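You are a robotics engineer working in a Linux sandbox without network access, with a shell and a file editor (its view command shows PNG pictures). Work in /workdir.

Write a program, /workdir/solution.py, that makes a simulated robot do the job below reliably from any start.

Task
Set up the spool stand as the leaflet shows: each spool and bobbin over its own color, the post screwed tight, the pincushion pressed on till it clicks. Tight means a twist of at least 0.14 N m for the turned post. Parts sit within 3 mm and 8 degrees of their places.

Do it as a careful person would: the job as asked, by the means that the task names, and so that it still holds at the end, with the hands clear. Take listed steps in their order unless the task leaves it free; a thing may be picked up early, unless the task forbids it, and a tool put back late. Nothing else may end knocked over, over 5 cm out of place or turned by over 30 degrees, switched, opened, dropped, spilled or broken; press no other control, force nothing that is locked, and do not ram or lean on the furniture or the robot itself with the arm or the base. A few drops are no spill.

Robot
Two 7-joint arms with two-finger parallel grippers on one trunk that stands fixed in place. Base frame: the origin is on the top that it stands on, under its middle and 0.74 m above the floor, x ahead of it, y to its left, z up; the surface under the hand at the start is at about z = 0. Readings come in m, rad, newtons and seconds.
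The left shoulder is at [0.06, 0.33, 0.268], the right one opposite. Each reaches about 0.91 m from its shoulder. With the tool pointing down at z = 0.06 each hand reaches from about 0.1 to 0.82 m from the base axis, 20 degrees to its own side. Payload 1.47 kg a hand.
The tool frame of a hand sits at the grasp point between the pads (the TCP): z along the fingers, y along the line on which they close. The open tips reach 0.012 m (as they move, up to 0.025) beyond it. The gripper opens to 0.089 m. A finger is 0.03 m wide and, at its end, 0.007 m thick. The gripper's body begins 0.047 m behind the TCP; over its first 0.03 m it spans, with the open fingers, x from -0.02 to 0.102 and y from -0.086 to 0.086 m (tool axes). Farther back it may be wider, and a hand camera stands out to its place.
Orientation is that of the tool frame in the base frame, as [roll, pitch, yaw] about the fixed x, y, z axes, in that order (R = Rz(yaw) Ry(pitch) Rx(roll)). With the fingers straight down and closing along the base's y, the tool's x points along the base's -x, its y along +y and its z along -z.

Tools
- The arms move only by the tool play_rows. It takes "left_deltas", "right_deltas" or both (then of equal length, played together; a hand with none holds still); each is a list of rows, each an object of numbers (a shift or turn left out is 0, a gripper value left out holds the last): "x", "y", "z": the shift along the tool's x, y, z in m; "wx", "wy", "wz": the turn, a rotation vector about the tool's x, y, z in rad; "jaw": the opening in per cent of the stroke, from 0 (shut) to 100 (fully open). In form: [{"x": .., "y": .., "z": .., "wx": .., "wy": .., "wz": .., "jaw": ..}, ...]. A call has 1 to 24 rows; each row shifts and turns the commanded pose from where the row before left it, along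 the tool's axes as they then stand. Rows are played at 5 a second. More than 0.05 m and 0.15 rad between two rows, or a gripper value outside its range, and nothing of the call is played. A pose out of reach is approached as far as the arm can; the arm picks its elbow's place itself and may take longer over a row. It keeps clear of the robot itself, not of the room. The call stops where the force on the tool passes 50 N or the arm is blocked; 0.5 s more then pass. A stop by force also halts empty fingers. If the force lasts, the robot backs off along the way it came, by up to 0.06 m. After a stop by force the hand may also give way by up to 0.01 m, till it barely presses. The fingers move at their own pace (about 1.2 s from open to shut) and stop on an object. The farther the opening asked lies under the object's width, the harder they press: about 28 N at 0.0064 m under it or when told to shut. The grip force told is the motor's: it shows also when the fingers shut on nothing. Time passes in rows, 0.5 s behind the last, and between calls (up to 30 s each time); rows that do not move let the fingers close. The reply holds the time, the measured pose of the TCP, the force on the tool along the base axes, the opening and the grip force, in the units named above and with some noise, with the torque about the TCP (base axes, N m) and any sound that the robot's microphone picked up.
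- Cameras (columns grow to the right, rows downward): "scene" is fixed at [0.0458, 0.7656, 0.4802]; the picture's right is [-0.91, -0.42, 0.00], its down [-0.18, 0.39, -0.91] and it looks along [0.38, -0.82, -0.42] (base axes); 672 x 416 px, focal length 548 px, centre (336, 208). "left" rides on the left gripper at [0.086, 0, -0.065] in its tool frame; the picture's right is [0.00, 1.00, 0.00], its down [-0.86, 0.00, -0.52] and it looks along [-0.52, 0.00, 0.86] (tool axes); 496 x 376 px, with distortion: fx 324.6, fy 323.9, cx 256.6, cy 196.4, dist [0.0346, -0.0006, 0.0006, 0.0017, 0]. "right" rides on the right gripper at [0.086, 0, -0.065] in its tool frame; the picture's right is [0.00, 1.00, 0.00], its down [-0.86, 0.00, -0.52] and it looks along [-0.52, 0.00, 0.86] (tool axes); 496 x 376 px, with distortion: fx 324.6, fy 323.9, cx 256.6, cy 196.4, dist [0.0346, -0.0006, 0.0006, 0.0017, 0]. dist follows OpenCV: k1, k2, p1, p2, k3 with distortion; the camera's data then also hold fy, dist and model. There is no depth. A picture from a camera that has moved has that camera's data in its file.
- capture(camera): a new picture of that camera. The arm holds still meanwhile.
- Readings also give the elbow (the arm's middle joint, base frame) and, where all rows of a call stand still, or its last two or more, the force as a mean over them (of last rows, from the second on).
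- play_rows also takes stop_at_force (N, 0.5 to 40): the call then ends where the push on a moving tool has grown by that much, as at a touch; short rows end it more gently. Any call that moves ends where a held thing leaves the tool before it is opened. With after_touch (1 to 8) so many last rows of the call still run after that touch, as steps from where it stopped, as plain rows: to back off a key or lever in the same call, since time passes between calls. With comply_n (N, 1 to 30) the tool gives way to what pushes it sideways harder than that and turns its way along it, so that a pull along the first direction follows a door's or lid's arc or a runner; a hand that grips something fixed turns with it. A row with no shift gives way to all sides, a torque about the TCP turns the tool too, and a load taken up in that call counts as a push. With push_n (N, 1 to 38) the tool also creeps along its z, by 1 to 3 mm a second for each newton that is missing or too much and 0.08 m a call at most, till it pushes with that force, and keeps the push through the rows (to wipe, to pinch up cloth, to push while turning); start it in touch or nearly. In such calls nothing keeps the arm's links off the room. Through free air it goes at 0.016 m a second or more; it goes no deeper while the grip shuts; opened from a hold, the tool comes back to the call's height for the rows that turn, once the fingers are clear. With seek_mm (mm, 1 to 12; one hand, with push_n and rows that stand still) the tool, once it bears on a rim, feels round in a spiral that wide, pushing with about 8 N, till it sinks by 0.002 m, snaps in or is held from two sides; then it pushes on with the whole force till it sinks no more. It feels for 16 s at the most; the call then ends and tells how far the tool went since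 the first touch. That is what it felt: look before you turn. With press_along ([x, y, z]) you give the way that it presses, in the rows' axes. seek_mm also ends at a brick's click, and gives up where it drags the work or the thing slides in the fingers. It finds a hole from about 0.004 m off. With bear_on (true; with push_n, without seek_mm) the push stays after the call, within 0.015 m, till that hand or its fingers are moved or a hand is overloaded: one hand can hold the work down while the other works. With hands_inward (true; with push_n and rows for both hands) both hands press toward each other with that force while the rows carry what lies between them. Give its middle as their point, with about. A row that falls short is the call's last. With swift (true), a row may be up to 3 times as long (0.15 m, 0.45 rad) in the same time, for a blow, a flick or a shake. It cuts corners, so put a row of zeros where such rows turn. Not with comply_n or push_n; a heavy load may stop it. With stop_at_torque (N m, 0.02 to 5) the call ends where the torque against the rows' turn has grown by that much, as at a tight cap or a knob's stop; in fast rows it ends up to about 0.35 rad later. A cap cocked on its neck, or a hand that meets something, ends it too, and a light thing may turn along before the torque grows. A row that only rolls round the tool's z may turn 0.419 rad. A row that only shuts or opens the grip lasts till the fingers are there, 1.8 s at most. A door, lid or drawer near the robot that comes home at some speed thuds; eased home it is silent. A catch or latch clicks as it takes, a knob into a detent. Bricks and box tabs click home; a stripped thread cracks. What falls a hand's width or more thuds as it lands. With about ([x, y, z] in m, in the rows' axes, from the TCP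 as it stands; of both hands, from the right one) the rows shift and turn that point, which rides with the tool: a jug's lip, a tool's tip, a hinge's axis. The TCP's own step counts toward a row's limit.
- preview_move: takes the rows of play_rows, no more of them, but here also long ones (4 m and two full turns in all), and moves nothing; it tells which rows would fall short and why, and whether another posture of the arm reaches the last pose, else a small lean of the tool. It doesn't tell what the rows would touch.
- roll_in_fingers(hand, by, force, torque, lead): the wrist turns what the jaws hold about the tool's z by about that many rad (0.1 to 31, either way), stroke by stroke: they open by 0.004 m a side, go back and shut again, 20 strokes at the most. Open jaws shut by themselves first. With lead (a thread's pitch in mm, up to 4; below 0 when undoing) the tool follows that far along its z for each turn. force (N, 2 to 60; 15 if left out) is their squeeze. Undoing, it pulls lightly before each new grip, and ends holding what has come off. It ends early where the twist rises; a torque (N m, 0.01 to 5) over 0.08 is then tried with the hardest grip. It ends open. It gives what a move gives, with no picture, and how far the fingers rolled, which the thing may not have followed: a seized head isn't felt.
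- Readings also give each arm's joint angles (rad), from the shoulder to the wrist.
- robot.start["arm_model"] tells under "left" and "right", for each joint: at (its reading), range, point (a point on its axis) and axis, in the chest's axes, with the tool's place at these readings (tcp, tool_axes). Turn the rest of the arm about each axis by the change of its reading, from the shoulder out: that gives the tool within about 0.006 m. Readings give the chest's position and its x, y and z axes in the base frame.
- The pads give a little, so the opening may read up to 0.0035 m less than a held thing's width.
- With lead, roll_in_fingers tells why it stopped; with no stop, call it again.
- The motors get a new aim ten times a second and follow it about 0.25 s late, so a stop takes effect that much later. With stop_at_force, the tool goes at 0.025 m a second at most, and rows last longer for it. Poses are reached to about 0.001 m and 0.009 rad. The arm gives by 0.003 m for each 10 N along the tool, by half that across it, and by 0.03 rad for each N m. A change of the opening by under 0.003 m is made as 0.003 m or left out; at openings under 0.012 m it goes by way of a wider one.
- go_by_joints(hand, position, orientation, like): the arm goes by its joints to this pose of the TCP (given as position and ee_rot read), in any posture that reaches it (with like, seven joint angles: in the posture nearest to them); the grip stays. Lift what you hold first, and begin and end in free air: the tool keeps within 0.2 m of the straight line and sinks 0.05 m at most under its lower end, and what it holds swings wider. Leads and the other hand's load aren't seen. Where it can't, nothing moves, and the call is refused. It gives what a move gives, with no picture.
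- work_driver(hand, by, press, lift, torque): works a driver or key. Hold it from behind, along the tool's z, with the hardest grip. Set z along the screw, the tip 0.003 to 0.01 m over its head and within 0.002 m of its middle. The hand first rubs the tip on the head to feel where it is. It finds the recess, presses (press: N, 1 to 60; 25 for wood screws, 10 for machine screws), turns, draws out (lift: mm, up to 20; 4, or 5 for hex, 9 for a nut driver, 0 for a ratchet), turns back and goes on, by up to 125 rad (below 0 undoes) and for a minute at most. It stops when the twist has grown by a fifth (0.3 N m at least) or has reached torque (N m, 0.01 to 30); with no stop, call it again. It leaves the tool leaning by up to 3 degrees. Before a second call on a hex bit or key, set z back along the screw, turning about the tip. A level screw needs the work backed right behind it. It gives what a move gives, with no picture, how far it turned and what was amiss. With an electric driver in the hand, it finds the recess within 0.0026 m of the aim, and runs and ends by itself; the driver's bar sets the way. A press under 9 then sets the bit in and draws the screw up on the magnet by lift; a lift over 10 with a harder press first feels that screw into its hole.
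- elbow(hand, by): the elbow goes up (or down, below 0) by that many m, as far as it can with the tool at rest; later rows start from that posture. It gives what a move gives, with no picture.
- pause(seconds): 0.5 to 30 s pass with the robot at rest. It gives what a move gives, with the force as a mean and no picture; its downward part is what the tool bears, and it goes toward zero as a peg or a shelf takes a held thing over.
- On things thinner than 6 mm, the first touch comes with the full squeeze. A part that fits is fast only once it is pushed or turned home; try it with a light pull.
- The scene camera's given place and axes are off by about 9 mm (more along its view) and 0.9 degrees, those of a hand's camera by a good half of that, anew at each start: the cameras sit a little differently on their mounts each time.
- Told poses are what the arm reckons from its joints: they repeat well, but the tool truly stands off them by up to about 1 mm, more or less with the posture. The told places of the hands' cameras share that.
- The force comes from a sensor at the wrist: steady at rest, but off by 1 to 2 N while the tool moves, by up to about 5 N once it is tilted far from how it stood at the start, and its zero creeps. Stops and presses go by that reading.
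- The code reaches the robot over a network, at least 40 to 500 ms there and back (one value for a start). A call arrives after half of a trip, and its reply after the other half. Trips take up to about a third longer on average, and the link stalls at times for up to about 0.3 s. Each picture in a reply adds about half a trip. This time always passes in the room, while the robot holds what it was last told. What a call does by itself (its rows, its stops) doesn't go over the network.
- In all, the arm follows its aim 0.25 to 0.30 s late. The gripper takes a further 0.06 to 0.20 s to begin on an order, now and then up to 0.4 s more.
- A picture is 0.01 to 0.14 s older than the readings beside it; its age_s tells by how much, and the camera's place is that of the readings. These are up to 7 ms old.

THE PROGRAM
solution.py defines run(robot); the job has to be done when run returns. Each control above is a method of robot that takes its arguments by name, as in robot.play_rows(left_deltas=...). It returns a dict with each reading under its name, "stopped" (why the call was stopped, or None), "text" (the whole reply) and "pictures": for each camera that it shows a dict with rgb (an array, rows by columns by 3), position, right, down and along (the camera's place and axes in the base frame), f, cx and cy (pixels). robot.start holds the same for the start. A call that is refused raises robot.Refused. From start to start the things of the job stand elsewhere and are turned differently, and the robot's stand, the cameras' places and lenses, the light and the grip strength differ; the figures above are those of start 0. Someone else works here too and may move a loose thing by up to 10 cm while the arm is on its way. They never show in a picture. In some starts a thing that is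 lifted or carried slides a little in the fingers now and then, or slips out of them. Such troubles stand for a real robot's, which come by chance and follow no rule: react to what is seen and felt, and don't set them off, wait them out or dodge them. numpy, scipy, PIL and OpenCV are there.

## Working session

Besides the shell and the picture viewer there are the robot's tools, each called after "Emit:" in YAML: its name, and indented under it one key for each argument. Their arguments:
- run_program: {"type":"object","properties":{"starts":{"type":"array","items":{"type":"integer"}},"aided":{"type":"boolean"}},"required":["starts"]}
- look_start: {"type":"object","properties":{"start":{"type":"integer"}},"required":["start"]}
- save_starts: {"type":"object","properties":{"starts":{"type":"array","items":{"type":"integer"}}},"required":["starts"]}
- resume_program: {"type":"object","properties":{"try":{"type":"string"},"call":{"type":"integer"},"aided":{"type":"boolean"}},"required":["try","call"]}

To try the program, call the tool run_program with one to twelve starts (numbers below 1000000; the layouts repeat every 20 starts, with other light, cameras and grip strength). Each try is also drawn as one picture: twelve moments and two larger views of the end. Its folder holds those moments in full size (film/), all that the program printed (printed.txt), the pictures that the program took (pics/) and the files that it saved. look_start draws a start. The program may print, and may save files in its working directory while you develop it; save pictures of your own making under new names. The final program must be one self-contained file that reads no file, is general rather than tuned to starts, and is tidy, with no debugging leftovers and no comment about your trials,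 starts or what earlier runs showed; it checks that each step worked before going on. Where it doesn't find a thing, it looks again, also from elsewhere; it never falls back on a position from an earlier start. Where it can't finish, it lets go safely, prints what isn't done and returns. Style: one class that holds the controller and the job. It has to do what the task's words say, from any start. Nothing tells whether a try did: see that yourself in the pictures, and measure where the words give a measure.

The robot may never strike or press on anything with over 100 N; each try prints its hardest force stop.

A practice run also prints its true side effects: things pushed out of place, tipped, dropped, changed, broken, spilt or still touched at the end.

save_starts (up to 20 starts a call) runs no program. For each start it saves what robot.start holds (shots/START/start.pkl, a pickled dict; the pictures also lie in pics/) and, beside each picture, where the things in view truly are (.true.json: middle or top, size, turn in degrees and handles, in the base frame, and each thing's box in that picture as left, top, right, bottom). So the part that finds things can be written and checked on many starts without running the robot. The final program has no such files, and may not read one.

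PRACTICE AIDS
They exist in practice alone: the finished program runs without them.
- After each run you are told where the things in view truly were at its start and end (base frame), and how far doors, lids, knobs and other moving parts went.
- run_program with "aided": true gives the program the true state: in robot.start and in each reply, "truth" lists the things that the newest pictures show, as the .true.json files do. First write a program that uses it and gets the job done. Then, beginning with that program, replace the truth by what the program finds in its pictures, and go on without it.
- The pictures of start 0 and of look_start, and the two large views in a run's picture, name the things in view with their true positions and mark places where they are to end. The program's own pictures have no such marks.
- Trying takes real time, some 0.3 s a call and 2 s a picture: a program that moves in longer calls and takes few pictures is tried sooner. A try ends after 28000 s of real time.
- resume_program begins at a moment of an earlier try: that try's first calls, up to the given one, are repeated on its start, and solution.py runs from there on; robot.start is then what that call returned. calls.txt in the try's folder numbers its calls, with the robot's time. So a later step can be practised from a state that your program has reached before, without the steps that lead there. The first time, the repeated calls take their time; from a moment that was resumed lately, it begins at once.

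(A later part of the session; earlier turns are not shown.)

```bash
cd /workdir && cat src/2_vision.py
```

```text
def white_of(pictures):
    """A camera's colour cast, from the brightest pale pixels of its pictures."""
    pixels = np.concatenate([picture["rgb"][::3, ::3].reshape(-1, 3) for picture in pictures]).astype(float)
    pixels = pixels[pixels.max(axis=1) < 252]
    palest = np.median(pixels[pixels.min(axis=1) >= np.quantile(pixels.min(axis=1), 0.92)], axis=0)
    return palest / palest.mean()


def make_camera(picture, at, axes):
    """A hand camera's told mount in the tool frame, from a picture taken at this tool pose."""
    return Record(told_at=(picture["position"] - at) @ axes, told_axes=axes.T @ told_axes(picture),
                  error=np.zeros(6), white=np.ones(3))


def shades_of(tone):
    """How much each pixel looks like each finish, from 0 to 1."""
    def over(value, width=0.05):
        return np.clip(0.5 + value / (2 * width), 0, 1)

    light = tone.mean(axis=-1) - np.quantile(tone.mean(axis=-1), 0.7)
    warm, sunny = tone[..., 0] - tone[..., 1], tone[..., 1] - tone[..., 2]
    yellow = over(sunny - 1.7 * np.maximum(warm, 0.1) - 0.115) * over(warm + 0.1)
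    ruddy = over(0.42 * warm - sunny)
    brown = over(warm - 0.17) * (1 - ruddy) * over(1.2 * warm - sunny) * over(-light - 0.35, 0.15)
    grey = over(0.14 - np.hypot(warm, sunny - 0.02), 0.04)
    return {"red": over(warm - 0.3, 0.08) * ruddy, "yellow": yellow, "brown": brown,
            "blue": over(-warm - sunny - 0.18, 0.06) * over(-sunny - 0.07),
            "green": over(-warm - 0.12) * over(sunny - 0.12),
            "wood": (1 - grey) * over(warm) * over(sunny - 0.8 * warm) * (1 - yellow) * (1 - brown),
            "white": grey * over(light + 0.6, 0.15), "hole": np.full_like(warm, 0.5),
            "black": over(-light - 0.45, 0.15) * over(0.3 - np.hypot(warm, sunny))}


def make_view(picture, camera, opening):
    """A hand camera's picture, freed of distortion and colour cast."""
    lens = np.array([[picture["f"], 0, picture["cx"]], [0, picture.get("fy", picture["f"]), picture["cy"]], [0, 0, 1]])
    height, width = picture["rgb"].shape[:2]
    bend = np.asarray(picture.get("dist", np.zeros(5)), float)
    columns, rows = cv2.initUndistortRectifyMap(lens, bend, None, lens, (width, height), cv2.CV_32FC1)
    rgb = cv2.remap((picture["rgb"] / camera.white).astype(np.float32), columns, rows, cv2.INTER_CUBIC,
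                    borderMode=cv2.BORDER_REPLICATE)
    rgb = np.maximum(cv2.GaussianBlur(rgb, (0, 0), 0.7), 0)
    axes = told_axes(picture) @ camera.told_axes.T
    view = Record(lens=lens, rgb=rgb, shade=shades_of(np.log(rgb + 8)), opening=opening, tool_axes=axes,
                  contrast=2 * rgb - 1.4 * rgb.mean(axis=-1, keepdims=True),
                  tool_at=picture["position"] - axes @ camera.told_at,
                  framed=(columns > 2) & (columns < width - 3) & (rows > 2) & (rows < height - 3))
    place_view(view, camera)
    return view


def told_axes(picture):
    return Rotation.from_matrix(np.column_stack([picture[key] for key in ("right", "down", "along")])).as_matrix()


def camera_pose(view, camera, error):
    """Where a view was taken from, if the camera sits off its told mount by `error`."""
    return (view.tool_at + view.tool_axes @ (camera.told_at + error[:3]),
            view.tool_axes @ turn(error[3:]) @ camera.told_axes)


def place_view(view, camera):
    """Give a view the camera's calibrated pose, and blank out the fingers."""
    view.at, view.axes = camera_pose(view, camera, camera.error)
    view.clear = view.framed.astype(np.float32)
    fingers = [view.tool_at + finger_corners(view.opening, side) @ view.tool_axes.T for side in (-1, 1)]
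    view.clear = without(view, fingers).clear


def without(view, things):
    """A view with these things hidden, each given as points that its outline encloses."""
    clear = view.clear.copy()
    for points in things:
        points = points[(points - view.at) @ view.axes[:, 2] > 0.01]
        if len(points) >= 3:
            outline = cv2.convexHull(np.clip(project(view, points), -4000, 4000).astype(np.int32))
            cv2.fillConvexPoly(clear, outline, 0.0)
            cv2.polylines(clear, [outline], True, 0.0, 4)
    return Record(**{**vars(view), "clear": clear})


def project(view, points, pose=None):
    at, axes = pose or (view.at, view.axes)
    seen = (points - at) @ (axes @ view.lens.T)
    return seen[..., :2] / np.maximum(seen[..., 2:], 1e-3)


def rays(view, pixels):
    return np.concatenate([pixels, np.ones_like(pixels[..., :1])], axis=-1) @ (view.axes @ np.linalg.inv(view.lens)).T


def on_level(view, pixels, height):
    """Where the lines of sight through these pixels meet a level plane."""
    way = rays(view, np.asarray(pixels, float))
    return view.at + way * ((height - view.at[2]) / np.minimum(way[..., 2], -0.05))[..., None]


def sample(image, pixels):
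    """An image's values at rows of pixel places; 0 outside of it."""
    return cv2.remap(image, pixels.astype(np.float32), None, cv2.INTER_LINEAR)


def blobs(view, colour, height):
    """The patches of a colour, each with its pixel, its place at that height and its true area."""
    mask = (view.shade[colour] * view.clear > 0.5).astype(np.uint8)
    mask = cv2.morphologyEx(mask, cv2.MORPH_OPEN, np.ones((3, 3), np.uint8))
    mask = cv2.morphologyEx(mask, cv2.MORPH_CLOSE, cv2.getStructuringElement(cv2.MORPH_ELLIPSE, (7, 7)))
    _, _, stats, middles = cv2.connectedComponentsWithStats(mask)
    found = []
    for size, pixel in zip(stats[1:, cv2.CC_STAT_AREA], middles[1:]):
        at = on_level(view, pixel, height)
        found.append(Record(pixel=pixel, at=at, area=size * ((at - view.at) @ view.axes[:, 2] / view.lens[0, 0]) ** 2))
    return found


def edge_offsets(image, pixels, normals, reach):
    """How far along each normal the strongest near edge lies, and how strong it is."""
    steps = np.arange(-reach - 1, reach + 1.01, 0.25)
    profile = sample(image, pixels[:, None] + normals[:, None] * steps[:, None])
    drop, steps = profile[:, :-8] - profile[:, 8:], steps[4:-4]
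    drop = np.linalg.norm(drop, axis=-1) if drop.ndim == 3 else drop
    peak = np.argmax(drop * (1 - 0.5 * (steps / reach) ** 2), axis=1)
    strength = drop[np.arange(len(peak)), peak]
    weight = np.maximum(drop - 0.7 * strength[:, None], 0) * (np.abs(steps - steps[peak, None]) < 1.3)
    summit = strength >= np.maximum(*(drop[np.arange(len(peak)), np.clip(peak + k, 0, len(steps) - 1)] for k in (-3, 3)))
    inside = (peak > 0) & (peak < len(steps) - 1) & (summit | (reach > 4))
    return weight @ steps / (weight.sum(axis=1) + 1e-9), np.maximum(strength, 0) * inside


def pad_places(base):
    """The middles of the base's pads, in the order of COLOURS."""
    angles = base.yaw + base.order * np.arange(3) * 2 * np.pi / 3
    return base.at + PAD_RING * heading(angles) + PAD_TOP * UP


def spot_base(view):
    """The base as one view shows it: three pads of the right size and spacing on a black disc."""
    def is_pad(blob):
        return 0.45 < blob.area / (np.pi * PAD_RADIUS ** 2) < 1.7

    best = None
    for pads in product(*(filter(is_pad, blobs(view, colour, PAD_TOP)) for colour in COLOURS)):
        places = np.array([pad.at for pad in pads])
        spokes = places - places.mean(axis=0)
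        if np.abs(np.linalg.norm(spokes, axis=1) - PAD_RING).max() > 0.008:
            continue
        order = np.sign(np.cross(spokes[0], spokes[1])[2])
        yaw = np.angle(np.sum((spokes[:, 0] + 1j * spokes[:, 1]) * np.exp(-2j * np.pi / 3 * order * np.arange(3))))
        between = places.mean(axis=0) - spokes * np.linspace(0.3, 1.35, 8)[:, None, None]
        pixels = project(view, between)
        plain = 1 - np.mean(sum(sample(view.shade[finish], pixels) for finish in ("wood", *COLOURS)))
        if plain > 0.6 and (best is None or plain > best.plain):
            best = Record(at=places.mean(axis=0) * [1, 1, 0], yaw=yaw, order=order, plain=plain,
                          pixels=np.array([pad.pixel for pad in pads]))
    return best


def pad_rims(base, swell=0.0):
    ring = (PAD_RADIUS + swell) * heading(np.linspace(0, 2 * np.pi, 48, endpoint=False))
    return pad_places(base)[:, None] + ring


def measure_rims(view, pixels, reach):
    """The pads' edges near their expected pixels: where they are, their normals and their weights."""
    red, green, blue = np.moveaxis(view.rgb, -1, 0)
    tangents = np.roll(pixels, -1, axis=1) - np.roll(pixels, 1, axis=1)
    normals = unit(tangents[..., ::-1] * [1, -1])
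    normals *= np.sign(np.sum(normals * (pixels - pixels.mean(axis=1, keepdims=True)), axis=-1, keepdims=True))
    offsets, strength = np.moveaxis([edge_offsets(contrast, *rim, reach) for contrast, *rim in
                                     zip((red - green, (red + green) / 2 - blue, blue - red), pixels, normals)], 1, 0)
    usual = np.maximum(np.quantile(strength, 0.75, axis=1, keepdims=True), 6.0)
    return pixels + normals * offsets[..., None], normals, (strength > 0.5 * usual) * sample(view.clear, pixels)


def moved_base(base, x, y, round_it, z=0.0):
    return Record(at=base.at + [x, y, z], yaw=base.yaw + round_it / PAD_RING, order=base.order)


def fit_base(view, base):
    """The base as its pads' edges show it in one view, with the shares of them `seen` and `matched`."""
    def pixels(x):
        return project(view, pad_rims(moved_base(base, *x), EDGE_SWELL))

    def misses(x):
        return np.sum((pixels(x) - edge) * normal, axis=-1)

    x = np.zeros(4)
    for reach in (7, 3, 2):
        edge, normal, weight = measure_rims(view, pixels(x), reach)
        x = least_squares(lambda x: np.append(misses(x) * weight, (x + [0, 0, 0, base.at[2]]) * [300, 300, 300, 1500]),
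                          x, loss="cauchy", f_scale=reach / 3, x_scale=1e-3).x
    seen = sample(view.clear, pixels(x))
    found = moved_base(base, *x)
    found.seen, found.matched = seen.mean(), np.sum(weight * (np.abs(misses(x)) < 1)) / (seen.sum() + 1)
    return found


def calibrate(views, camera):
    """Find how a camera truly sits, from its views of the base. Gives the base, and whether the fit is good."""
    spotted = [(view, seen) for view, seen in ((view, spot_base(view)) for view in views) if seen]
    if not spotted:
        raise RuntimeError("the base isn't in view")
    base = spotted[-1][1]
    spotted = [(view, seen) for view, seen in spotted if np.linalg.norm(seen.at - base.at) < 0.03]
    spread = np.array([0.007] * 3 + [0.012] * 3)

    def middle_misfit(x):
        return np.concatenate([(project(view, pad_places(moved_base(base, *x[6:9])), camera_pose(view, camera, x[:6]))
                                - seen.pixels).ravel() for view, seen in spotted] + [x[:6] / spread])

    def rim_pixels(view, x):
        return project(view, pad_rims(moved_base(base, *x[6:9]), x[9]), camera_pose(view, camera, x[:6]))

    def rim_misfit(x):
        return np.concatenate([(np.sum((rim_pixels(view, x) - edge) * normal, axis=-1) * weight)[weight > 0]
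                               for (view, _), (edge, normal, weight) in zip(spotted, rims)] + [x[:6] / spread])

    x = least_squares(middle_misfit, np.zeros(10), loss="soft_l1", x_scale=1e-3).x
    for reach in (6, 3, 2):
        rims = [measure_rims(view, rim_pixels(view, x), reach) for view, _ in spotted]
        fit = least_squares(rim_misfit, x, loss="cauchy", f_scale=reach / 3, x_scale=1e-3)
        x = fit.x
    camera.error = x[:6]
    return moved_base(base, *x[6:9]), len(spotted) >= 4 and np.median(np.abs(fit.fun)) < 0.5


def paleness_map(views, height):
    """The table from above in 2 mm cells: up to 1 where it is white at this height, down to -1 where wood."""
    grid = np.stack([*np.meshgrid(np.arange(0, 0.8, 0.002), np.arange(-0.7, 0.7, 0.002), indexing="ij"),
                     np.full((400, 700), height)], axis=-1)
    total, weight = np.zeros((2, 400, 700), np.float32)
    for view in views:
        pixels = project(view, grid)
        total += sample((view.shade["white"] - view.shade["wood"]) * view.clear, pixels)
        weight += sample(view.clear, pixels)
    return Record(grid=grid, pale=total / np.maximum(weight, 1))


def find_sheet(chart, size, yaws, open_behind=False):
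    """The white rectangle of this size with wood round it, taken out of the chart once found."""
    def template(x, y):
        outside = np.maximum(np.abs(x) - size[0] / 2, np.abs(y) - size[1] / 2)
        border = (outside > 0) & (outside < 0.012) & ~(open_behind & (x > 0.03 - size[0] / 2))
        return (outside <= 0) * np.where(outside > -0.012, 1.0, 0.25) - border

    def local(points, yaw):
        return points @ heading(yaw), points @ heading(yaw + np.pi / 2)

    def match(yaw, pale, cells):
        reach = int((np.hypot(*size) / 2 + 0.015) / 0.002 / cells)
        window = np.moveaxis(np.mgrid[-reach:reach + 1, -reach:reach + 1, 0:1][..., 0], 0, -1) * 0.002 * cells
        kernel = template(*local(window, yaw)).astype(np.float32)
        places = chart.grid[::cells, ::cells]
        score = cv2.filter2D(pale, -1, kernel, borderType=cv2.BORDER_CONSTANT) / np.abs(kernel).sum()
        score -= 2 * np.maximum(places[..., 0] - 0.6, 0)
        return score.max(), yaw, places[np.unravel_index(score.argmax(), score.shape)]

    rough = max((match(yaw, cv2.blur(chart.pale, (3, 3))[::3, ::3], 3) for yaw in yaws), key=lambda found: found[0])
    score, yaw, at = max((match(rough[1] + step, chart.pale, 1) for step in np.linspace(-0.06, 0.06, 9)),
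                         key=lambda found: found[0])
    x, y = local(chart.grid - at, yaw)
    chart.pale[(np.abs(x) < size[0] / 2 + 0.01) & (np.abs(y) < size[1] / 2 + 0.01)] = 0
    return Record(at=at * [1, 1, 0], yaw=yaw, size=size, score=score)


def surface(part, at=None, axis=None):
    """Points on a part's surface."""
    at, axis = (part.at, part.axis) if at is None else (at, axis)
    return at + KINDS[part.kind].coarse.edges @ frame_about(axis).T


def in_front(points, part, view):
    """Whether the thing with these points may cover a part in a view, as it isn't behind it."""
    thing_depth, part_depth = (np.median(np.linalg.norm(a - view.at, axis=1)) for a in (points, surface(part)))
    return thing_depth < part_depth + 0.004


def likeness(part, views, places, axes):
    """For each pose of a part: how much of its colour the views show there, and how much they should."""
    shape = KINDS[part.kind].coarse
    frames = frame_about(axes).swapaxes(1, 2)
    points, areas = places[:, None] + shape.faces @ frames, shape.area @ frames
    size = np.linalg.norm(shape.area, axis=1)
    shown, due = np.zeros((2, len(places)))
    for view in views:
        facing = np.sum(areas * unit(view.at - points), axis=-1)
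        pixels = project(view, points)
        weight = facing * np.clip((facing / size - 0.22) / 0.3, 0, 1) * sample(view.clear, pixels)
        for finish in set(shape.finish) - {"hole"}:
            faces = shape.finish == finish
            match = 2 * sample(view.shade[part.colour if finish == "own" else finish], pixels[:, faces]) - 1
            worth = 0.25 if finish == "wood" else 1.0
            shown += np.sum(weight[:, faces] * np.minimum(match, worth), axis=1)
            due += np.sum(weight[:, faces], axis=1) * worth
    return shown, due


def evolve(part, views, places, axes, vary, rounds=12):
    """Improve guesses of a part's pose by ever smaller random changes, and keep the best one."""
    shown, due = likeness(part, views, places, axes)
    for step in range(rounds):
        keep = np.argsort(-shown)[:max(4, int(64 * 0.72 ** step))]
        brood = np.repeat(keep, 200 // len(keep))
        new_places, new_axes = vary(places[brood], axes[brood], 0.8 ** step)
        new_shown, new_due = likeness(part, views, new_places, new_axes)
        best = new_shown.reshape(len(keep), -1).argmax(axis=1) + np.arange(len(keep)) * (200 // len(keep))
        better = new_shown[best] > shown[keep]
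        places, axes, shown, due = (np.where(better.reshape(-1, *[1] * (old.ndim - 1)), new[best], old[keep])
                                    for old, new in ((places, new_places), (axes, new_axes),
                                                     (shown, new_shown), (due, new_due)))
    best = shown.argmax()
    return Record(at=places[best], axis=axes[best], shown=shown[best], share=shown[best] / (due[best] + 1e-9))


def resting_guess(part, views, seed, tilt, highest):
    """The pose of about this tilt, resting near `seed` and at most so high, that best matches a part's colours."""
    shape, chance = KINDS[part.kind], np.random.default_rng(0)
    axes = np.sin(tilt) * heading(np.arange(32) * np.pi / 16) + np.cos(tilt) * UP
    sway = 0.2 * (np.sin(tilt) > 0.1)

    def vary(places, axes, scale):
        axes = unit(axes + chance.normal(size=axes.shape) * scale * sway * [1, 1, 0.4])
        places = places + chance.normal(size=places.shape) * scale * 0.22 * max(shape.radius, shape.half)
        places[:, 2] = np.clip(places[:, 2], hang(part.kind, axes), hang(part.kind, axes) + highest)
        return places, axes

    return evolve(part, views, *vary(np.tile(seed, (len(axes), 1)), axes, 1.0), vary)


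def measure_part(part, views, seed, highest, hops=10):
    """The pose of a part that rests near `seed`: the best fit from each way that it can lie."""
    guesses = [resting_guess(part, views, seed, tilt, highest) for tilt in np.radians(KINDS[part.kind].tilts)]
    most = max(guess.shown for guess in guesses)
    guesses = [guess for guess in guesses if guess.shown >= min(most, 0.6 * most)]
    if part.kind == "post":
        guesses += [Record(at=guess.at - 0.008 * guess.axis, axis=-guess.axis) for guess in guesses]
    return settle(part, views, best_fit(part, views, guesses, resting(part, highest), hops), highest)


def resting(part, highest, rise=None):
    """Misfits for a part that sinks into the table, lies above `highest`, or whose axis lacks this rise."""
    def prior(at, axis):
        low = at[2] - hang(part.kind, axis)
        askew = [] if rise is None else axis[:2] if abs(rise) == 1 else [axis[2] - rise]
        return np.append(np.divide(askew, 0.001), (low - np.clip(low, 0, highest)) / 0.0002)
    return prior


def settle(part, views, fit, highest):
    """Make exact a fit that nearly stands or lies flat."""
    for tilt in np.radians(KINDS[part.kind].flat):
        for flip in (1, -1)[:1 + KINDS[part.kind].reversible]:
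            if abs(angle_between(flip * fit.axis, UP) - tilt) < 0.14:
                axis = np.sin(tilt) * unit(flip * fit.axis * [1, 1, 0]) + np.cos(tilt) * UP
                return fit_outline(part, views, Record(at=fit.at, axis=axis), resting(part, highest, np.cos(tilt)))
    return fit


def fit_held(part, view, hold):
    """Where a part sits between the pads, in the tool frame, given where it is thought to sit."""
    chance = np.random.default_rng(0)
    closing = view.tool_axes[:, 1]
    expected = Record(at=view.tool_at + view.tool_axes @ hold.at, axis=view.tool_axes @ hold.axis)

    def vary(places, axes, scale):
        slide = chance.normal(size=places.shape) * [0.004, 0, 0.004] * scale @ view.tool_axes.T
        return places + slide, unit(axes + np.cross(closing, axes) * chance.normal(size=(len(axes), 1)) * 0.2 * scale)

    def between_pads(at, axis):
        return np.append((at - expected.at) @ view.tool_axes / [0.001, 0.0002, 0.001],
                         (axis - expected.axis) @ view.tool_axes / [0.05, 0.003, 0.05])

    guess = evolve(part, [view], *vary(np.tile(expected.at, (64, 1)), np.tile(expected.axis, (64, 1)), 1.5), vary)
    fit = best_fit(part, [view], [expected, guess], between_pads, hops=4)
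    fit.at, fit.axis = (fit.at - view.tool_at) @ view.tool_axes, unit(fit.axis @ view.tool_axes * [1, 0, 1])
    return fit


def search_part(part, views, highest_at):
    """The best fit of a part among all patches of its colour on the table, or None."""
    shape, seeds = KINDS[part.kind], []
    patches = [blob for view in views for blob in blobs(view, part.colour, shape.radius + 0.004)
               if 0.03 < blob.area / (4 * shape.half * shape.radius) < 3
               and 0.0 < blob.at[0] < 0.75 and abs(blob.at[1]) < 0.65]
    for blob in sorted(patches, key=lambda blob: abs(np.log(blob.area / (3 * shape.half * shape.radius)))):
        if all(np.linalg.norm(blob.at - seed) > shape.radius for seed in seeds):
            seeds.append(blob.at)
    fits = []
    for seed in seeds[:8]:
        near = [view for view in views if sample(view.clear, project(view, seed + heading(np.arange(6.0))[None] * 0.012)).any()]
        if near:
            fits.append(measure_part(part, near, seed, highest_at(seed), hops=3))
    return max((fit for fit in fits if fit.share > 0.1), key=lambda fit: fit.merit, default=None)


def best_fit(part, views, guesses, prior, hops=10):
    """The best outline fit from these guesses, tried again from poses round about it."""
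    chance = np.random.default_rng(0)
    best = max((fit_outline(part, views, guess, prior) for guess in guesses), key=lambda fit: fit.merit)
    for _ in range(hops):
        hop = Record(at=best.at + chance.normal(size=3) * 0.13 * KINDS[part.kind].radius,
                     axis=unit(best.axis + chance.normal(size=3) * min(0.003 / KINDS[part.kind].half, 0.3)))
        best = max(best, fit_outline(part, views, hop, prior), key=lambda fit: fit.merit)
    return best


def contour(kind, view, at, axis):
    """The edges of a part that a view can see: their points and directions, in the part's own axes."""
    shape, frame = KINDS[kind].fine, frame_about(axis)
    way = unit((view.at - at) @ frame - shape.edges)
    one, other = np.sum(shape.one_side * way, axis=1), np.sum(shape.other_side * way, axis=1)
    drawn = (one * other < 0) | shape.crease & (np.maximum(one, other) > 0.1)
    sight = shape.edges[drawn, None] + way[drawn, None] * np.geomspace(0.001, 0.09, 20)[:, None]
    depth = np.minimum(girth(kind, sight[..., 2]) - np.linalg.norm(sight[..., :2], axis=-1),
                       KINDS[kind].half - np.abs(sight[..., 2]))
    drawn[drawn] = depth.max(axis=1) < 0.0002
    return shape.edges[drawn], shape.run[drawn]


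def mark_edges(kind, view, at, axis, reach):
    """The picture's edges next to a part's expected ones, each with its weight."""
    points, runs = (a @ frame_about(axis).T for a in contour(kind, view, at, axis))
    pixels = project(view, at + points)
    normals = unit((project(view, at + points + runs) - pixels)[:, ::-1] * [1, -1])
    offsets, strength = edge_offsets(view.contrast, pixels, normals, reach)
    strength /= sample(view.rgb, pixels[None])[0].mean(axis=1) + 15
    length = np.linalg.norm(np.cross(runs, unit(view.at - at)), axis=1) / 0.003
    visible = sample(view.clear, pixels[None])[0] * length
    return Record(view=view, points=points, edge=pixels + normals * offsets[:, None], normals=normals,
                  length=length.sum(), visible=visible.sum(), weight=visible * np.clip(strength / 0.15 - 0.2, 0, 1))


def fit_outline(part, views, guess, prior):
    """Move a guess of a part's pose till its edges lie on the pictures' edges.

    `prior(at, axis)` gives further misfits. With the pose come, for each view, the share of the
    outline that is `seen` and the share of that which is `matched`; then the `share` of the part
    that has its colour, and a `merit` that sums these up.
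    """
    def misses(mark, x):
        points = at + x[:3] + mark.points @ turn(frame_about(axis)[:, :2] @ x[3:]).T
        return np.sum((project(mark.view, points) - mark.edge) * mark.normals, axis=1)

    def moved(x):
        return at + x[:3], turn(frame_about(axis)[:, :2] @ x[3:]) @ axis

    def misfit(x):
        return np.concatenate([misses(mark, x) * np.sqrt(mark.weight) for mark in marks]
                              + [prior(*moved(x)), x * [300, 300, 300, 4, 4]])

    at, axis = guess.at, guess.axis
    for reach in (4, 3, 2, 2):
        marks = [mark_edges(part.kind, view, at, axis, reach) for view in views]
        x = least_squares(misfit, np.zeros(5), loss="cauchy", f_scale=reach / 3, x_scale=[1e-3] * 3 + [0.05] * 2,
                          max_nfev=6).x
        matched = np.array([np.sum(mark.weight / (1 + (misses(mark, x) / 1.2) ** 4)) for mark in marks])
        at, axis = moved(x)
    length, visible = np.array([(mark.length, mark.visible + 1e-6) for mark in marks]).T
    shown, due = likeness(part, views, at[None], axis[None])
    share = shown[0] / (due[0] + 1e-9)
    return Record(at=at, axis=axis, seen=visible / length, matched=matched / visible, share=share,
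                  merit=(matched.sum() + 0.25 * share * visible.sum()) / (visible.sum() + 0.3 * length.mean()))


def leaflet_axes(leaflet):
    """The sheet's axes as columns: into it, along its foot, and up its face."""
    return turn(leaflet.yaw * UP) @ turn([0.0, LEAFLET_LEAN, 0.0])


def leaflet_face(leaflet):
    """Points all over the leaflet's printed face."""
    along, up = np.meshgrid(np.linspace(-0.5, 0.5, 15) * LEAFLET_WIDTH, np.linspace(0, LEAFLET_LENGTH, 12))
    return leaflet.at + np.column_stack([0 * up.ravel(), along.ravel(), up.ravel()]) @ leaflet_axes(leaflet).T


def find_furniture(views):
    """The boards and the leaflet, whose place is the middle of its foot."""
    chart = paleness_map(views, 0.75 * BOARD_TOP)
    boards = [find_sheet(chart, size, np.arange(0, np.pi, 0.09)) for size in BOARD_SIZES]
    leaflet = find_sheet(chart, (0.04, LEAFLET_WIDTH), np.arange(-0.7, 0.7, 0.07), open_behind=True)
    leaflet.at = leaflet.at - 0.018 * heading(leaflet.yaw)
    return boards, leaflet
```

```bash
cd /workdir && cat src/3_space.py
```

```text
def make_arm(start, hand):
    """An arm's joints and tool as they stand at the readings `rest`."""
    model, chest, axes = start["arm_model"][hand], np.array(start["chest position"]), np.array(start["chest axes"])
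    return Record(rest=np.array(model["at"]), limits=np.array(model["range"]),
                  points=chest + model["point"] @ axes, axes=unit(model["axis"] @ axes), tcp=chest + model["tcp"] @ axes,
                  tool_axes=Rotation.from_matrix((model["tool_axes"] @ axes).T).as_matrix())


def forward(arm, joints):
    """For rows of joint angles: the tool's place and axes, and the joints' points and axes."""
    rotation, shift = np.eye(3), np.zeros((len(joints), 3))
    points, axes = [], []
    for point, axis, angle in zip(arm.points, arm.axes, (joints - arm.rest).T):
        after = rotation @ turn(angle[:, None] * axis)
        points.append(rotation @ point + shift)
        axes.append(after @ axis)
        rotation, shift = after, points[-1] - after @ point
    return rotation @ arm.tcp + shift, rotation @ arm.tool_axes, np.stack(points, 1), np.stack(axes, 1)


def strain(joints):
    """How awkward these postures are."""
    return np.sum(((joints - EASY_POSTURE) * POSTURE_WEIGHTS) ** 2, axis=-1)


def inverse(arm, places, axes, joints, rounds=40):
    """Joint angles near `joints` that put the tool at these poses, and whether they do."""
    low, high = arm.limits[:, 0] + 0.15, np.minimum(arm.limits[:, 1] - 0.15, MOST_BEND)
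    for step in range(rounds):
        at, now, points, joint_axes = forward(arm, joints)
        error = np.hstack([places - at, 0.3 * Rotation.from_matrix(axes @ now.swapaxes(1, 2)).as_rotvec()])[..., None]
        slopes = np.concatenate([np.cross(joint_axes, at[:, None] - points), 0.3 * joint_axes], axis=-1)
        ease = ((EASY_POSTURE - joints) * POSTURE_WEIGHTS ** 2 * 0.3 * (step < rounds - 15))[..., None]
        slopes = slopes * ~((joints <= low) | (joints >= high))[..., None] if step % 2 else slopes
        change = ease + slopes @ np.linalg.solve(slopes.swapaxes(1, 2) @ slopes + 1e-4 * np.eye(6),
                                                 error - slopes.swapaxes(1, 2) @ ease)
        change = change[..., 0] * 0.4 / np.maximum(np.abs(change).max(axis=1), 0.4)
        joints = np.clip(joints + change, low, high)
    return joints, np.linalg.norm(error[..., 0], axis=1) < 3e-4


def grid_points(xs, ys, zs):
    return np.array(list(product(xs, ys, zs)))


def hand_balls(opening):
    """Balls (x, y, z, radius) in the tool frame that stand for the hand at this opening."""
    tip, across = tip_reach(opening), np.linspace(-0.015, 0.015, 5)
    finger = [(x, opening / 2 + y, tip - z, radius) for x in across for y, z, radius in (
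        (0, 0, 0), (0.007, 0, 0), (0, 0.006, 0), (0.007, 0.006, 0), (0, 0.013, 0), (0.013, 0.011, 0),
        (0, 0.025, 0), (0.014, 0.022, 0.001))]
    finger += [(x, opening / 2 + y, tip - z, radius) for x in (-0.008, 0.008) for y, z, radius in (
        (0.008, 0.036, 0.011), (0.018, 0.048, 0.013), (0.028, 0.062, 0.016), (0.026, 0.078, 0.017))]
    body = [(grid_points((-0.01, 0.01), np.linspace(-0.04, 0.04, 6), (-0.06,)), 0.015),
            (grid_points((-0.02, 0.02), np.linspace(-0.036, 0.036, 4), (-0.088, -0.115, -0.145)), 0.023),
            (grid_points((-0.04,), (0,), (-0.092, -0.112)), 0.021),
            (grid_points((0.086, 0.099), (-0.007, 0.007), (-0.077, -0.09)), 0.016),
            (np.array([(0.07, 0, -0.1), (0.05, 0, -0.112)]), 0.015),
            (grid_points((0,), (0,), (-0.175, -0.205, -0.235, -0.255)), 0.048)]
    return np.vstack([finger, np.multiply(finger, [1, -1, 1, 1])]
                     + [np.column_stack([points, np.full(len(points), radius)]) for points, radius in body])


def held_balls(part, hold):
    """Points on a held part, as balls in the tool frame."""
    return np.pad(surface(part, hold.at, hold.axis)[::3], ((0, 0), (0, 1)))


def carried(balls, places, axes):
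    """Balls in the tool frame, brought to each of these tool poses."""
    middles = places[:, None] + balls[:, :3] @ axes.swapaxes(1, 2)
    return np.concatenate([middles, np.broadcast_to(balls[:, 3:], middles[..., :1].shape)], axis=-1)


def arm_balls(points, axes):
    """Balls that stand for the upper arm, and those for the forearm and wrist, from the joints."""
    def string(first, last, count, radius):
        middles = first[:, None] + (last - first)[:, None] * np.linspace(0, 1, count)[:, None]
        return np.pad(middles, ((0, 0), (0, 0), (0, 1)), constant_values=radius)

    shoulder, elbow, wrist = points[:, 1], points[:, 3], points[:, 4]
    bend = wrist + 0.18 * axes[:, 4] * np.sign(np.sum((elbow - wrist) * axes[:, 4], axis=1, keepdims=True))
    upper = [string(shoulder, points[:, 2], 6, 0.06), string(elbow - 0.04 * axes[:, 3], elbow + 0.04 * axes[:, 3], 2, 0.06)]
    lower = [string(elbow, bend, 4, 0.06), string(bend, wrist, 5, 0.05),
             string(wrist - 0.035 * axes[:, 5], wrist + 0.035 * axes[:, 5], 2, 0.05)]
    return np.concatenate(upper, axis=1), np.concatenate(lower, axis=1)


def solid(at, half, axes=np.eye(3), margin=0.0):
    """A box with three half sizes, or a cylinder with a radius and a half length, to keep `margin` away from."""
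    return Record(at=np.asarray(at, float), half=np.array(half), axes=axes, margin=margin)


def rod(first, last, radius, margin):
    first, last = np.asarray(first, float), np.asarray(last, float)
    return solid((first + last) / 2, (radius, np.linalg.norm(last - first) / 2), frame_about(unit(last - first)), margin)


# The room beside and behind the table, and the mast between the arms.
ROOM_AND_MAST = [solid((0, 1.56, 0), (2, 1, 0.4), margin=0.002), solid((0, -1.62, 0), (2, 1, 0.4), margin=0.002),
                 solid((-1.2, 0, 0), (1, 2, 0.4), margin=0.002), solid((-0.02, 0, 0), (0.1, 0.05, 0.125), margin=0.008),
                 rod((0, 0, 0.1), (-0.18, 0, 0.95), 0.025, 0.01)]


def part_solid(part, margin):
    shape = KINDS[part.kind]
    return solid(part.at, (shape.radius, shape.half), frame_about(part.axis), margin)


def distance(thing, points):
    local = np.abs((points - thing.at) @ thing.axes)
    if len(thing.half) == 2:
        local = np.stack([np.hypot(local[..., 0], local[..., 1]), local[..., 2]], axis=-1)
    beyond = local - thing.half
    return np.linalg.norm(np.maximum(beyond, 0), axis=-1) + np.minimum(beyond.max(axis=-1), 0) - thing.margin


def clearance(things, balls, enough=0.03):
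    """The least room between each row of balls and these solids, up to `enough`."""
    room = np.full(len(balls), enough)
    middle = balls[..., :3].mean(axis=0)
    spread = np.max(np.linalg.norm(balls[..., :3] - middle, axis=-1) + balls[..., 3], axis=0)
    for thing in things:
        near = distance(thing, middle) - spread < enough
        if near.any():
            room = np.minimum(room, np.min(distance(thing, balls[:, near, :3]) - balls[:, near, 3], axis=1))
    return room


def body_clearance(arm, joints, load, things):
    """The room that a whole arm has among solids in these postures; below 0 also where it meets itself."""
    places, axes, points, joint_axes = forward(arm, joints)
    upper, lower = arm_balls(points, joint_axes)
    hand = carried(load, places, axes)
    gaps = np.linalg.norm(hand[:, :, None, :3] - upper[:, None, :, :3], axis=-1) - hand[:, :, None, 3] - upper[:, None, :, 3]
    outer = np.concatenate([lower[:, 3:], hand], axis=1)
    apart = (gaps.min(axis=(1, 2)) > 0) & (clearance([pillar(arm)], outer) > 0)
    return np.where(apart, clearance(things, np.concatenate([upper[:, 3:], lower[:, :3], outer], axis=1)), -1.0)


def pillar(arm):
    return rod(arm.points[0] * [1, 1, 0], arm.points[0] + 0.04 * UP, 0.065, 0.005)


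def arm_solids(arm, joints):
    """A resting arm with its hand, as solids for the other arm to avoid."""
    (at,), (axes,), (points,), _ = forward(arm, joints[None])
    return [pillar(arm), rod(points[1], points[2], 0.085, 0.02), rod(points[3], points[4], 0.09, 0.02),
            solid(at + axes @ [0.025, 0, -0.14], (0.09, 0.09, 0.165), axes, 0.02)]


def postures(arm, places, axes, load, things, least):
    """For each tool pose the easiest posture with `least` room, and its strain; infinite where there is none."""
    seeds = np.array([EASY_POSTURE + [0, 0, 0, 0, wrist, 0, roll] for wrist, roll in product((0, -1.2, 1.2), (-2, 0, 2))])
    joints, reached = inverse(arm, np.repeat(places, len(seeds), axis=0), np.repeat(axes, len(seeds), axis=0),
                              np.tile(seeds, (len(places), 1)))
    if reached.any():
        reached[reached] = body_clearance(arm, joints[reached], load, things) >= least
    cost = np.where(reached, strain(joints), np.inf).reshape(len(places), -1)
    return joints.reshape(len(places), -1, 7)[np.arange(len(places)), cost.argmin(axis=1)], cost.min(axis=1)


def raised(arm, joints, lifts):
    """The postures that lift the tool straight up by these heights, as far as that can be done."""
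    places, axes, _, _ = forward(arm, joints[None])
    found = [joints]
    for lift in lifts[1:]:
        (higher,), (reached,) = inverse(arm, places + lift * UP, axes, found[-1][None], rounds=15)
        if not reached or np.abs(higher - found[-1]).max() > 0.7:
            break
        found.append(higher)
    return np.array(found)


def is_open_way(arm, first, last, load, things, least):
    """Whether an even turn of all joints keeps `least` room, and keeps the tool near the straight line."""
    steps = np.linspace(0, 1, 3 + int(np.abs((last - first) * [1, 1, 1, 1, 0.8, 0.8, 0.4]).max() / 0.025))[:, None]
    joints = first + steps * (last - first)
    places = forward(arm, joints)[0]
    if (np.linalg.norm(places - places[0] - steps * (places[-1] - places[0]), axis=1).max() > 0.16
            or places[:, 2].min() < min(places[0, 2], places[-1, 2]) - 0.035):
        return False
    return all(body_clearance(arm, rows, load, things).min() >= least for rows in (joints[::5], joints))


def find_way(arm, first, last, load, things):
    """A way between two postures: how far to lift the tool first, and the postures to pass from there."""
    lifts = (0.0, 0.025, 0.05, 0.08, 0.115, 0.155, 0.2)
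    starts, ends = raised(arm, first, lifts), raised(arm, last, lifts)
    start_room, end_room = (body_clearance(arm, rows, load, things) for rows in (starts, ends))
    least = min(TRAVEL_ROOM, start_room.max() - 0.002, end_room.max() - 0.002)
    pairs = sorted(product(np.flatnonzero(start_room > least), np.flatnonzero(end_room > least)), key=sum)
    for i, j in pairs:
        if is_open_way(arm, starts[i], ends[j], load, things, least):
            return lifts[i], [ends[j]]
    i, j = pairs[len(pairs) // 2]
    chance = np.random.default_rng(0)
    middles = (starts[i] + ends[j]) / 2
    middles = middles + chance.uniform(size=(300, 1)) * (EASY_POSTURE - middles + chance.normal(size=(300, 7)) * 0.5)
    middles = np.clip(middles, arm.limits[:, 0] + 0.15, np.minimum(arm.limits[:, 1] - 0.15, MOST_BEND))
    middles = middles[body_clearance(arm, middles, load, things) > least]
    for middle in sorted(middles, key=lambda row: np.sum((row - starts[i]) ** 2 + (row - ends[j]) ** 2))[:80]:
        if all(is_open_way(arm, middle, end, load, things, least) for end in (starts[i], ends[j])):
            return lifts[i], [middle, ends[j]]
    raise RuntimeError("there is no free way for the arm")


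def tool_poses(hold_at, hold_axis, at, axis, closing):
    """The tool's places and axes, if it holds a part so, the part is there, and the jaws close that way."""
    def frame(first, second):
        first, second = np.broadcast_arrays(first, second)
        second = unit(second - first * np.sum(first * second, axis=-1, keepdims=True))
        return np.stack([first, second, np.cross(first, second)], axis=-1)

    axes = frame(axis, closing) @ frame(hold_axis, np.array([0.0, 1.0, 0.0])).swapaxes(-1, -2)
    return at - (axes @ hold_at[..., None])[..., 0], axes


def rate_holds(part, tilt, straight):
    """The ways a part can sit between the pads, by slant and offset, with their costs for an end at this tilt.

    A `straight` hold has the part along the tool's z, to be screwed or pressed on.
    """
    shape = KINDS[part.kind]
    first, last, wanted = np.divide(shape.straight_grip if straight else shape.grip, 1e3)
    slants = np.radians([0.0] if straight else np.arange(-180, 180, 7.5))
    offsets = grid_points([0.0] if straight else np.arange(-0.012, 0.0121, 0.003), (0,), np.arange(-0.009, 0.0151, 0.0015))
    tip = tip_reach(2 * shape.radius)
    axis = np.column_stack([np.sin(slants), 0 * slants, -np.cos(slants)])[:, None]
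    at = [0, 0, tip] + offsets * [1, 1, -1] - axis * (first + last) / 2

    touch = at[:, :, None] + axis[:, :, None] * np.linspace(first, last, 15)[:, None]
    inside = np.minimum(0.015 - np.abs(touch[..., 0]), np.minimum(tip - touch[..., 2], touch[..., 2] - tip + 0.026))
    grip = np.clip(inside / shape.bite, 0, 1).mean(axis=-1) * (last - first) / wanted

    body = hand_balls(2 * shape.radius)
    body = body[body[:, 2] < -0.055]
    to_body = body[:, :3] - at[:, :, None]
    nearest = axis[:, :, None] * np.clip(np.sum(to_body * axis[:, :, None], axis=-1), -shape.half, shape.half)[..., None]
    apart = np.min(np.linalg.norm(to_body - nearest, axis=-1) - body[:, 3], axis=-1) > shape.radius + 0.003

    leans = np.angle(np.exp(1j * (slants[:, None] + [tilt, -tilt])))
    lean = leans[np.arange(len(slants)), np.abs(leans).argmin(axis=1)]
    up = np.column_stack([np.sin(lean), 0 * lean, -np.cos(lean)])[:, None]
    finger_low = np.minimum(*(np.sum(([x, 0, tip] - at) * up, axis=-1) for x in (-0.015, 0.015)))
    overhang = np.maximum(FLOOR_ROOM - hang(part.kind, [0, 0, np.cos(tilt)]) - finger_low, 0)

    cost = (4 * np.maximum(1 - grip, 0) + 1.3 * lean[:, None] ** 2 + overhang / 0.005
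            + 2000 * offsets[:, 0] ** 2 + 10 * np.abs(offsets[:, 2] - 0.003))
    usable = (grip > 0.45) & apart & (overhang <= shape.drops[-1]) & (np.abs(lean) < 1.45)[:, None]
    return Record(at=at, axis=axis[:, 0], cost=np.where(usable, cost, np.inf))


def column_room(balls, places, axes, rise, things):
    """The least room for the hand at these poses and on the way straight up from them."""
    lifts = np.append(np.arange(0, min(rise, 0.04), 0.008), np.arange(0.04, rise + 0.01, 0.015))
    low = carried(balls, places, axes)
    return np.min([clearance(things, low + [0, 0, lift, 0]) for lift in lifts], axis=0)


def grasp_options(arm, part, holds, spare, things):
    """The grasps that this arm can make with its jaws `spare` wider than the part, best first."""
    width = 2 * KINDS[part.kind].radius
    balls = np.vstack([hand_balls(width + spare), hand_balls(width)[:80]])
    tips = balls[(balls[:, 2] > 0.0) & np.isin(np.abs(balls[:, 0]), (0, 0.015))]
    options = []
    for side, slant in product((1, -1)[:1 + KINDS[part.kind].reversible], range(len(holds.axis))):
        usable = np.flatnonzero(np.isfinite(holds.cost[slant]))
        closings = heading(np.arange(24) * np.pi / 12) @ frame_about(part.axis).T
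        places, axes = tool_poses(holds.at[slant, usable, None], holds.axis[slant], part.at, side * part.axis, closings)
        facing = (axes[:, 2, 2] < -0.4) & (np.abs(closings[:, 2]) < 0.72)
        if not usable.size or not facing.any():
            continue
        places, axes = places[:, facing], axes[facing]
        room = clearance(things, carried(tips, places.reshape(-1, 3), np.tile(axes, (len(usable), 1, 1))))
        cost = holds.cost[slant, usable, None] + np.where(room > 0, np.exp(-np.abs(room) / 0.001), np.inf).reshape(len(usable), -1)
        for k, best in enumerate(cost.argmin(axis=0)):
            if np.isfinite(cost[best, k]):
                options.append(Record(
                    at=places[best, k], axes=axes[k], side=side, opening=width + spare,
                    hold=Record(at=holds.at[slant, usable[best]], axis=holds.axis[slant]),
                    cost=cost[best, k] + 0.6 * np.arccos(min(-axes[k, 2, 2], 1)) ** 2 + 3 * axes[k, 2, 1] ** 2))
    return reachable(arm, sorted(options, key=lambda option: option.cost)[:400], balls, HOVER, things)


def reachable(arm, options, balls, rise, things):
    """Those tool poses that the arm can come down to from `rise` above, with their postures, best first."""
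    def poses():
        return np.array([option.at for option in options]), np.array([option.axes for option in options])

    if options:
        for option, room in zip(options, column_room(balls, *poses(), rise, things)):
            loose = [thing for thing in things if thing.margin > FLOOR_ROOM]
            beside = clearance(loose, carried(balls, option.at[None], option.axes[None]))[0] if room > 0 else 0.0
            option.cost += np.exp(-beside / 0.005) if room > 0 else np.inf
        options = sorted((option for option in options if np.isfinite(option.cost)), key=lambda option: option.cost)[:150]
    if not options:
        return []
    places, axes = poses()
    low, effort = postures(arm, places, axes, balls, things, 0.0)
    high, reached = inverse(arm, places + rise * UP, axes, low, rounds=15)
    reached &= (body_clearance(arm, high, balls, things) > 0) & (np.abs(high - low).max(axis=1) < 0.7)
    for option, joints, cost in zip(options, high, np.where(reached, effort, np.inf)):
        option.joints, option.cost = joints, option.cost + 0.6 * cost
    return sorted((option for option in options if np.isfinite(option.cost)), key=lambda option: option.cost)


def best_placing(arm, part, hold, goals, things):
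    """The best way to bring a part that is held so to one of these goals, or None."""
    shape = KINDS[part.kind]
    balls = np.vstack([hand_balls(2 * shape.radius + 0.008), hand_balls(2 * shape.radius)[:80]])
    yaws = np.tile(np.arange(24) * np.pi / 12, 2)
    closings = heading(yaws + np.repeat([np.pi / 2, -np.pi / 2], 24))
    for goal in goals:
        count = 48 if goal.tilt else 24
        ways = (np.sin(goal.tilt) * heading(yaws) + np.cos(goal.tilt) * UP)[:count]
        places, axes = tool_poses(hold.at, hold.axis, goal.at, ways, closings[:count])
        for drop in shape.drops:
            options = [Record(at=at + drop * UP, axes=frame, goal=goal, way=way, drop=drop, cost=goal.cost + drop / 0.005)
                       for at, frame, way in zip(places, axes, ways) if frame[2, 2] < -0.1]
            options = reachable(arm, options, balls, goal.rise - drop, things)
            if options:
                return options[0]
    return None


def viewpoints(camera, target, reach, yaws, elevations, aside):
    """Tool poses whose camera sees `target` from these directions, `aside` of the picture's middle."""
    level = np.arcsin(camera.told_axes[2, 2])
    axes = np.array([pointing_down(yaw, level - elevation) for yaw, elevation in zip(yaws, elevations)])
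    return target - axes @ (camera.told_at + camera.told_axes @ [*aside, reach]), axes
```

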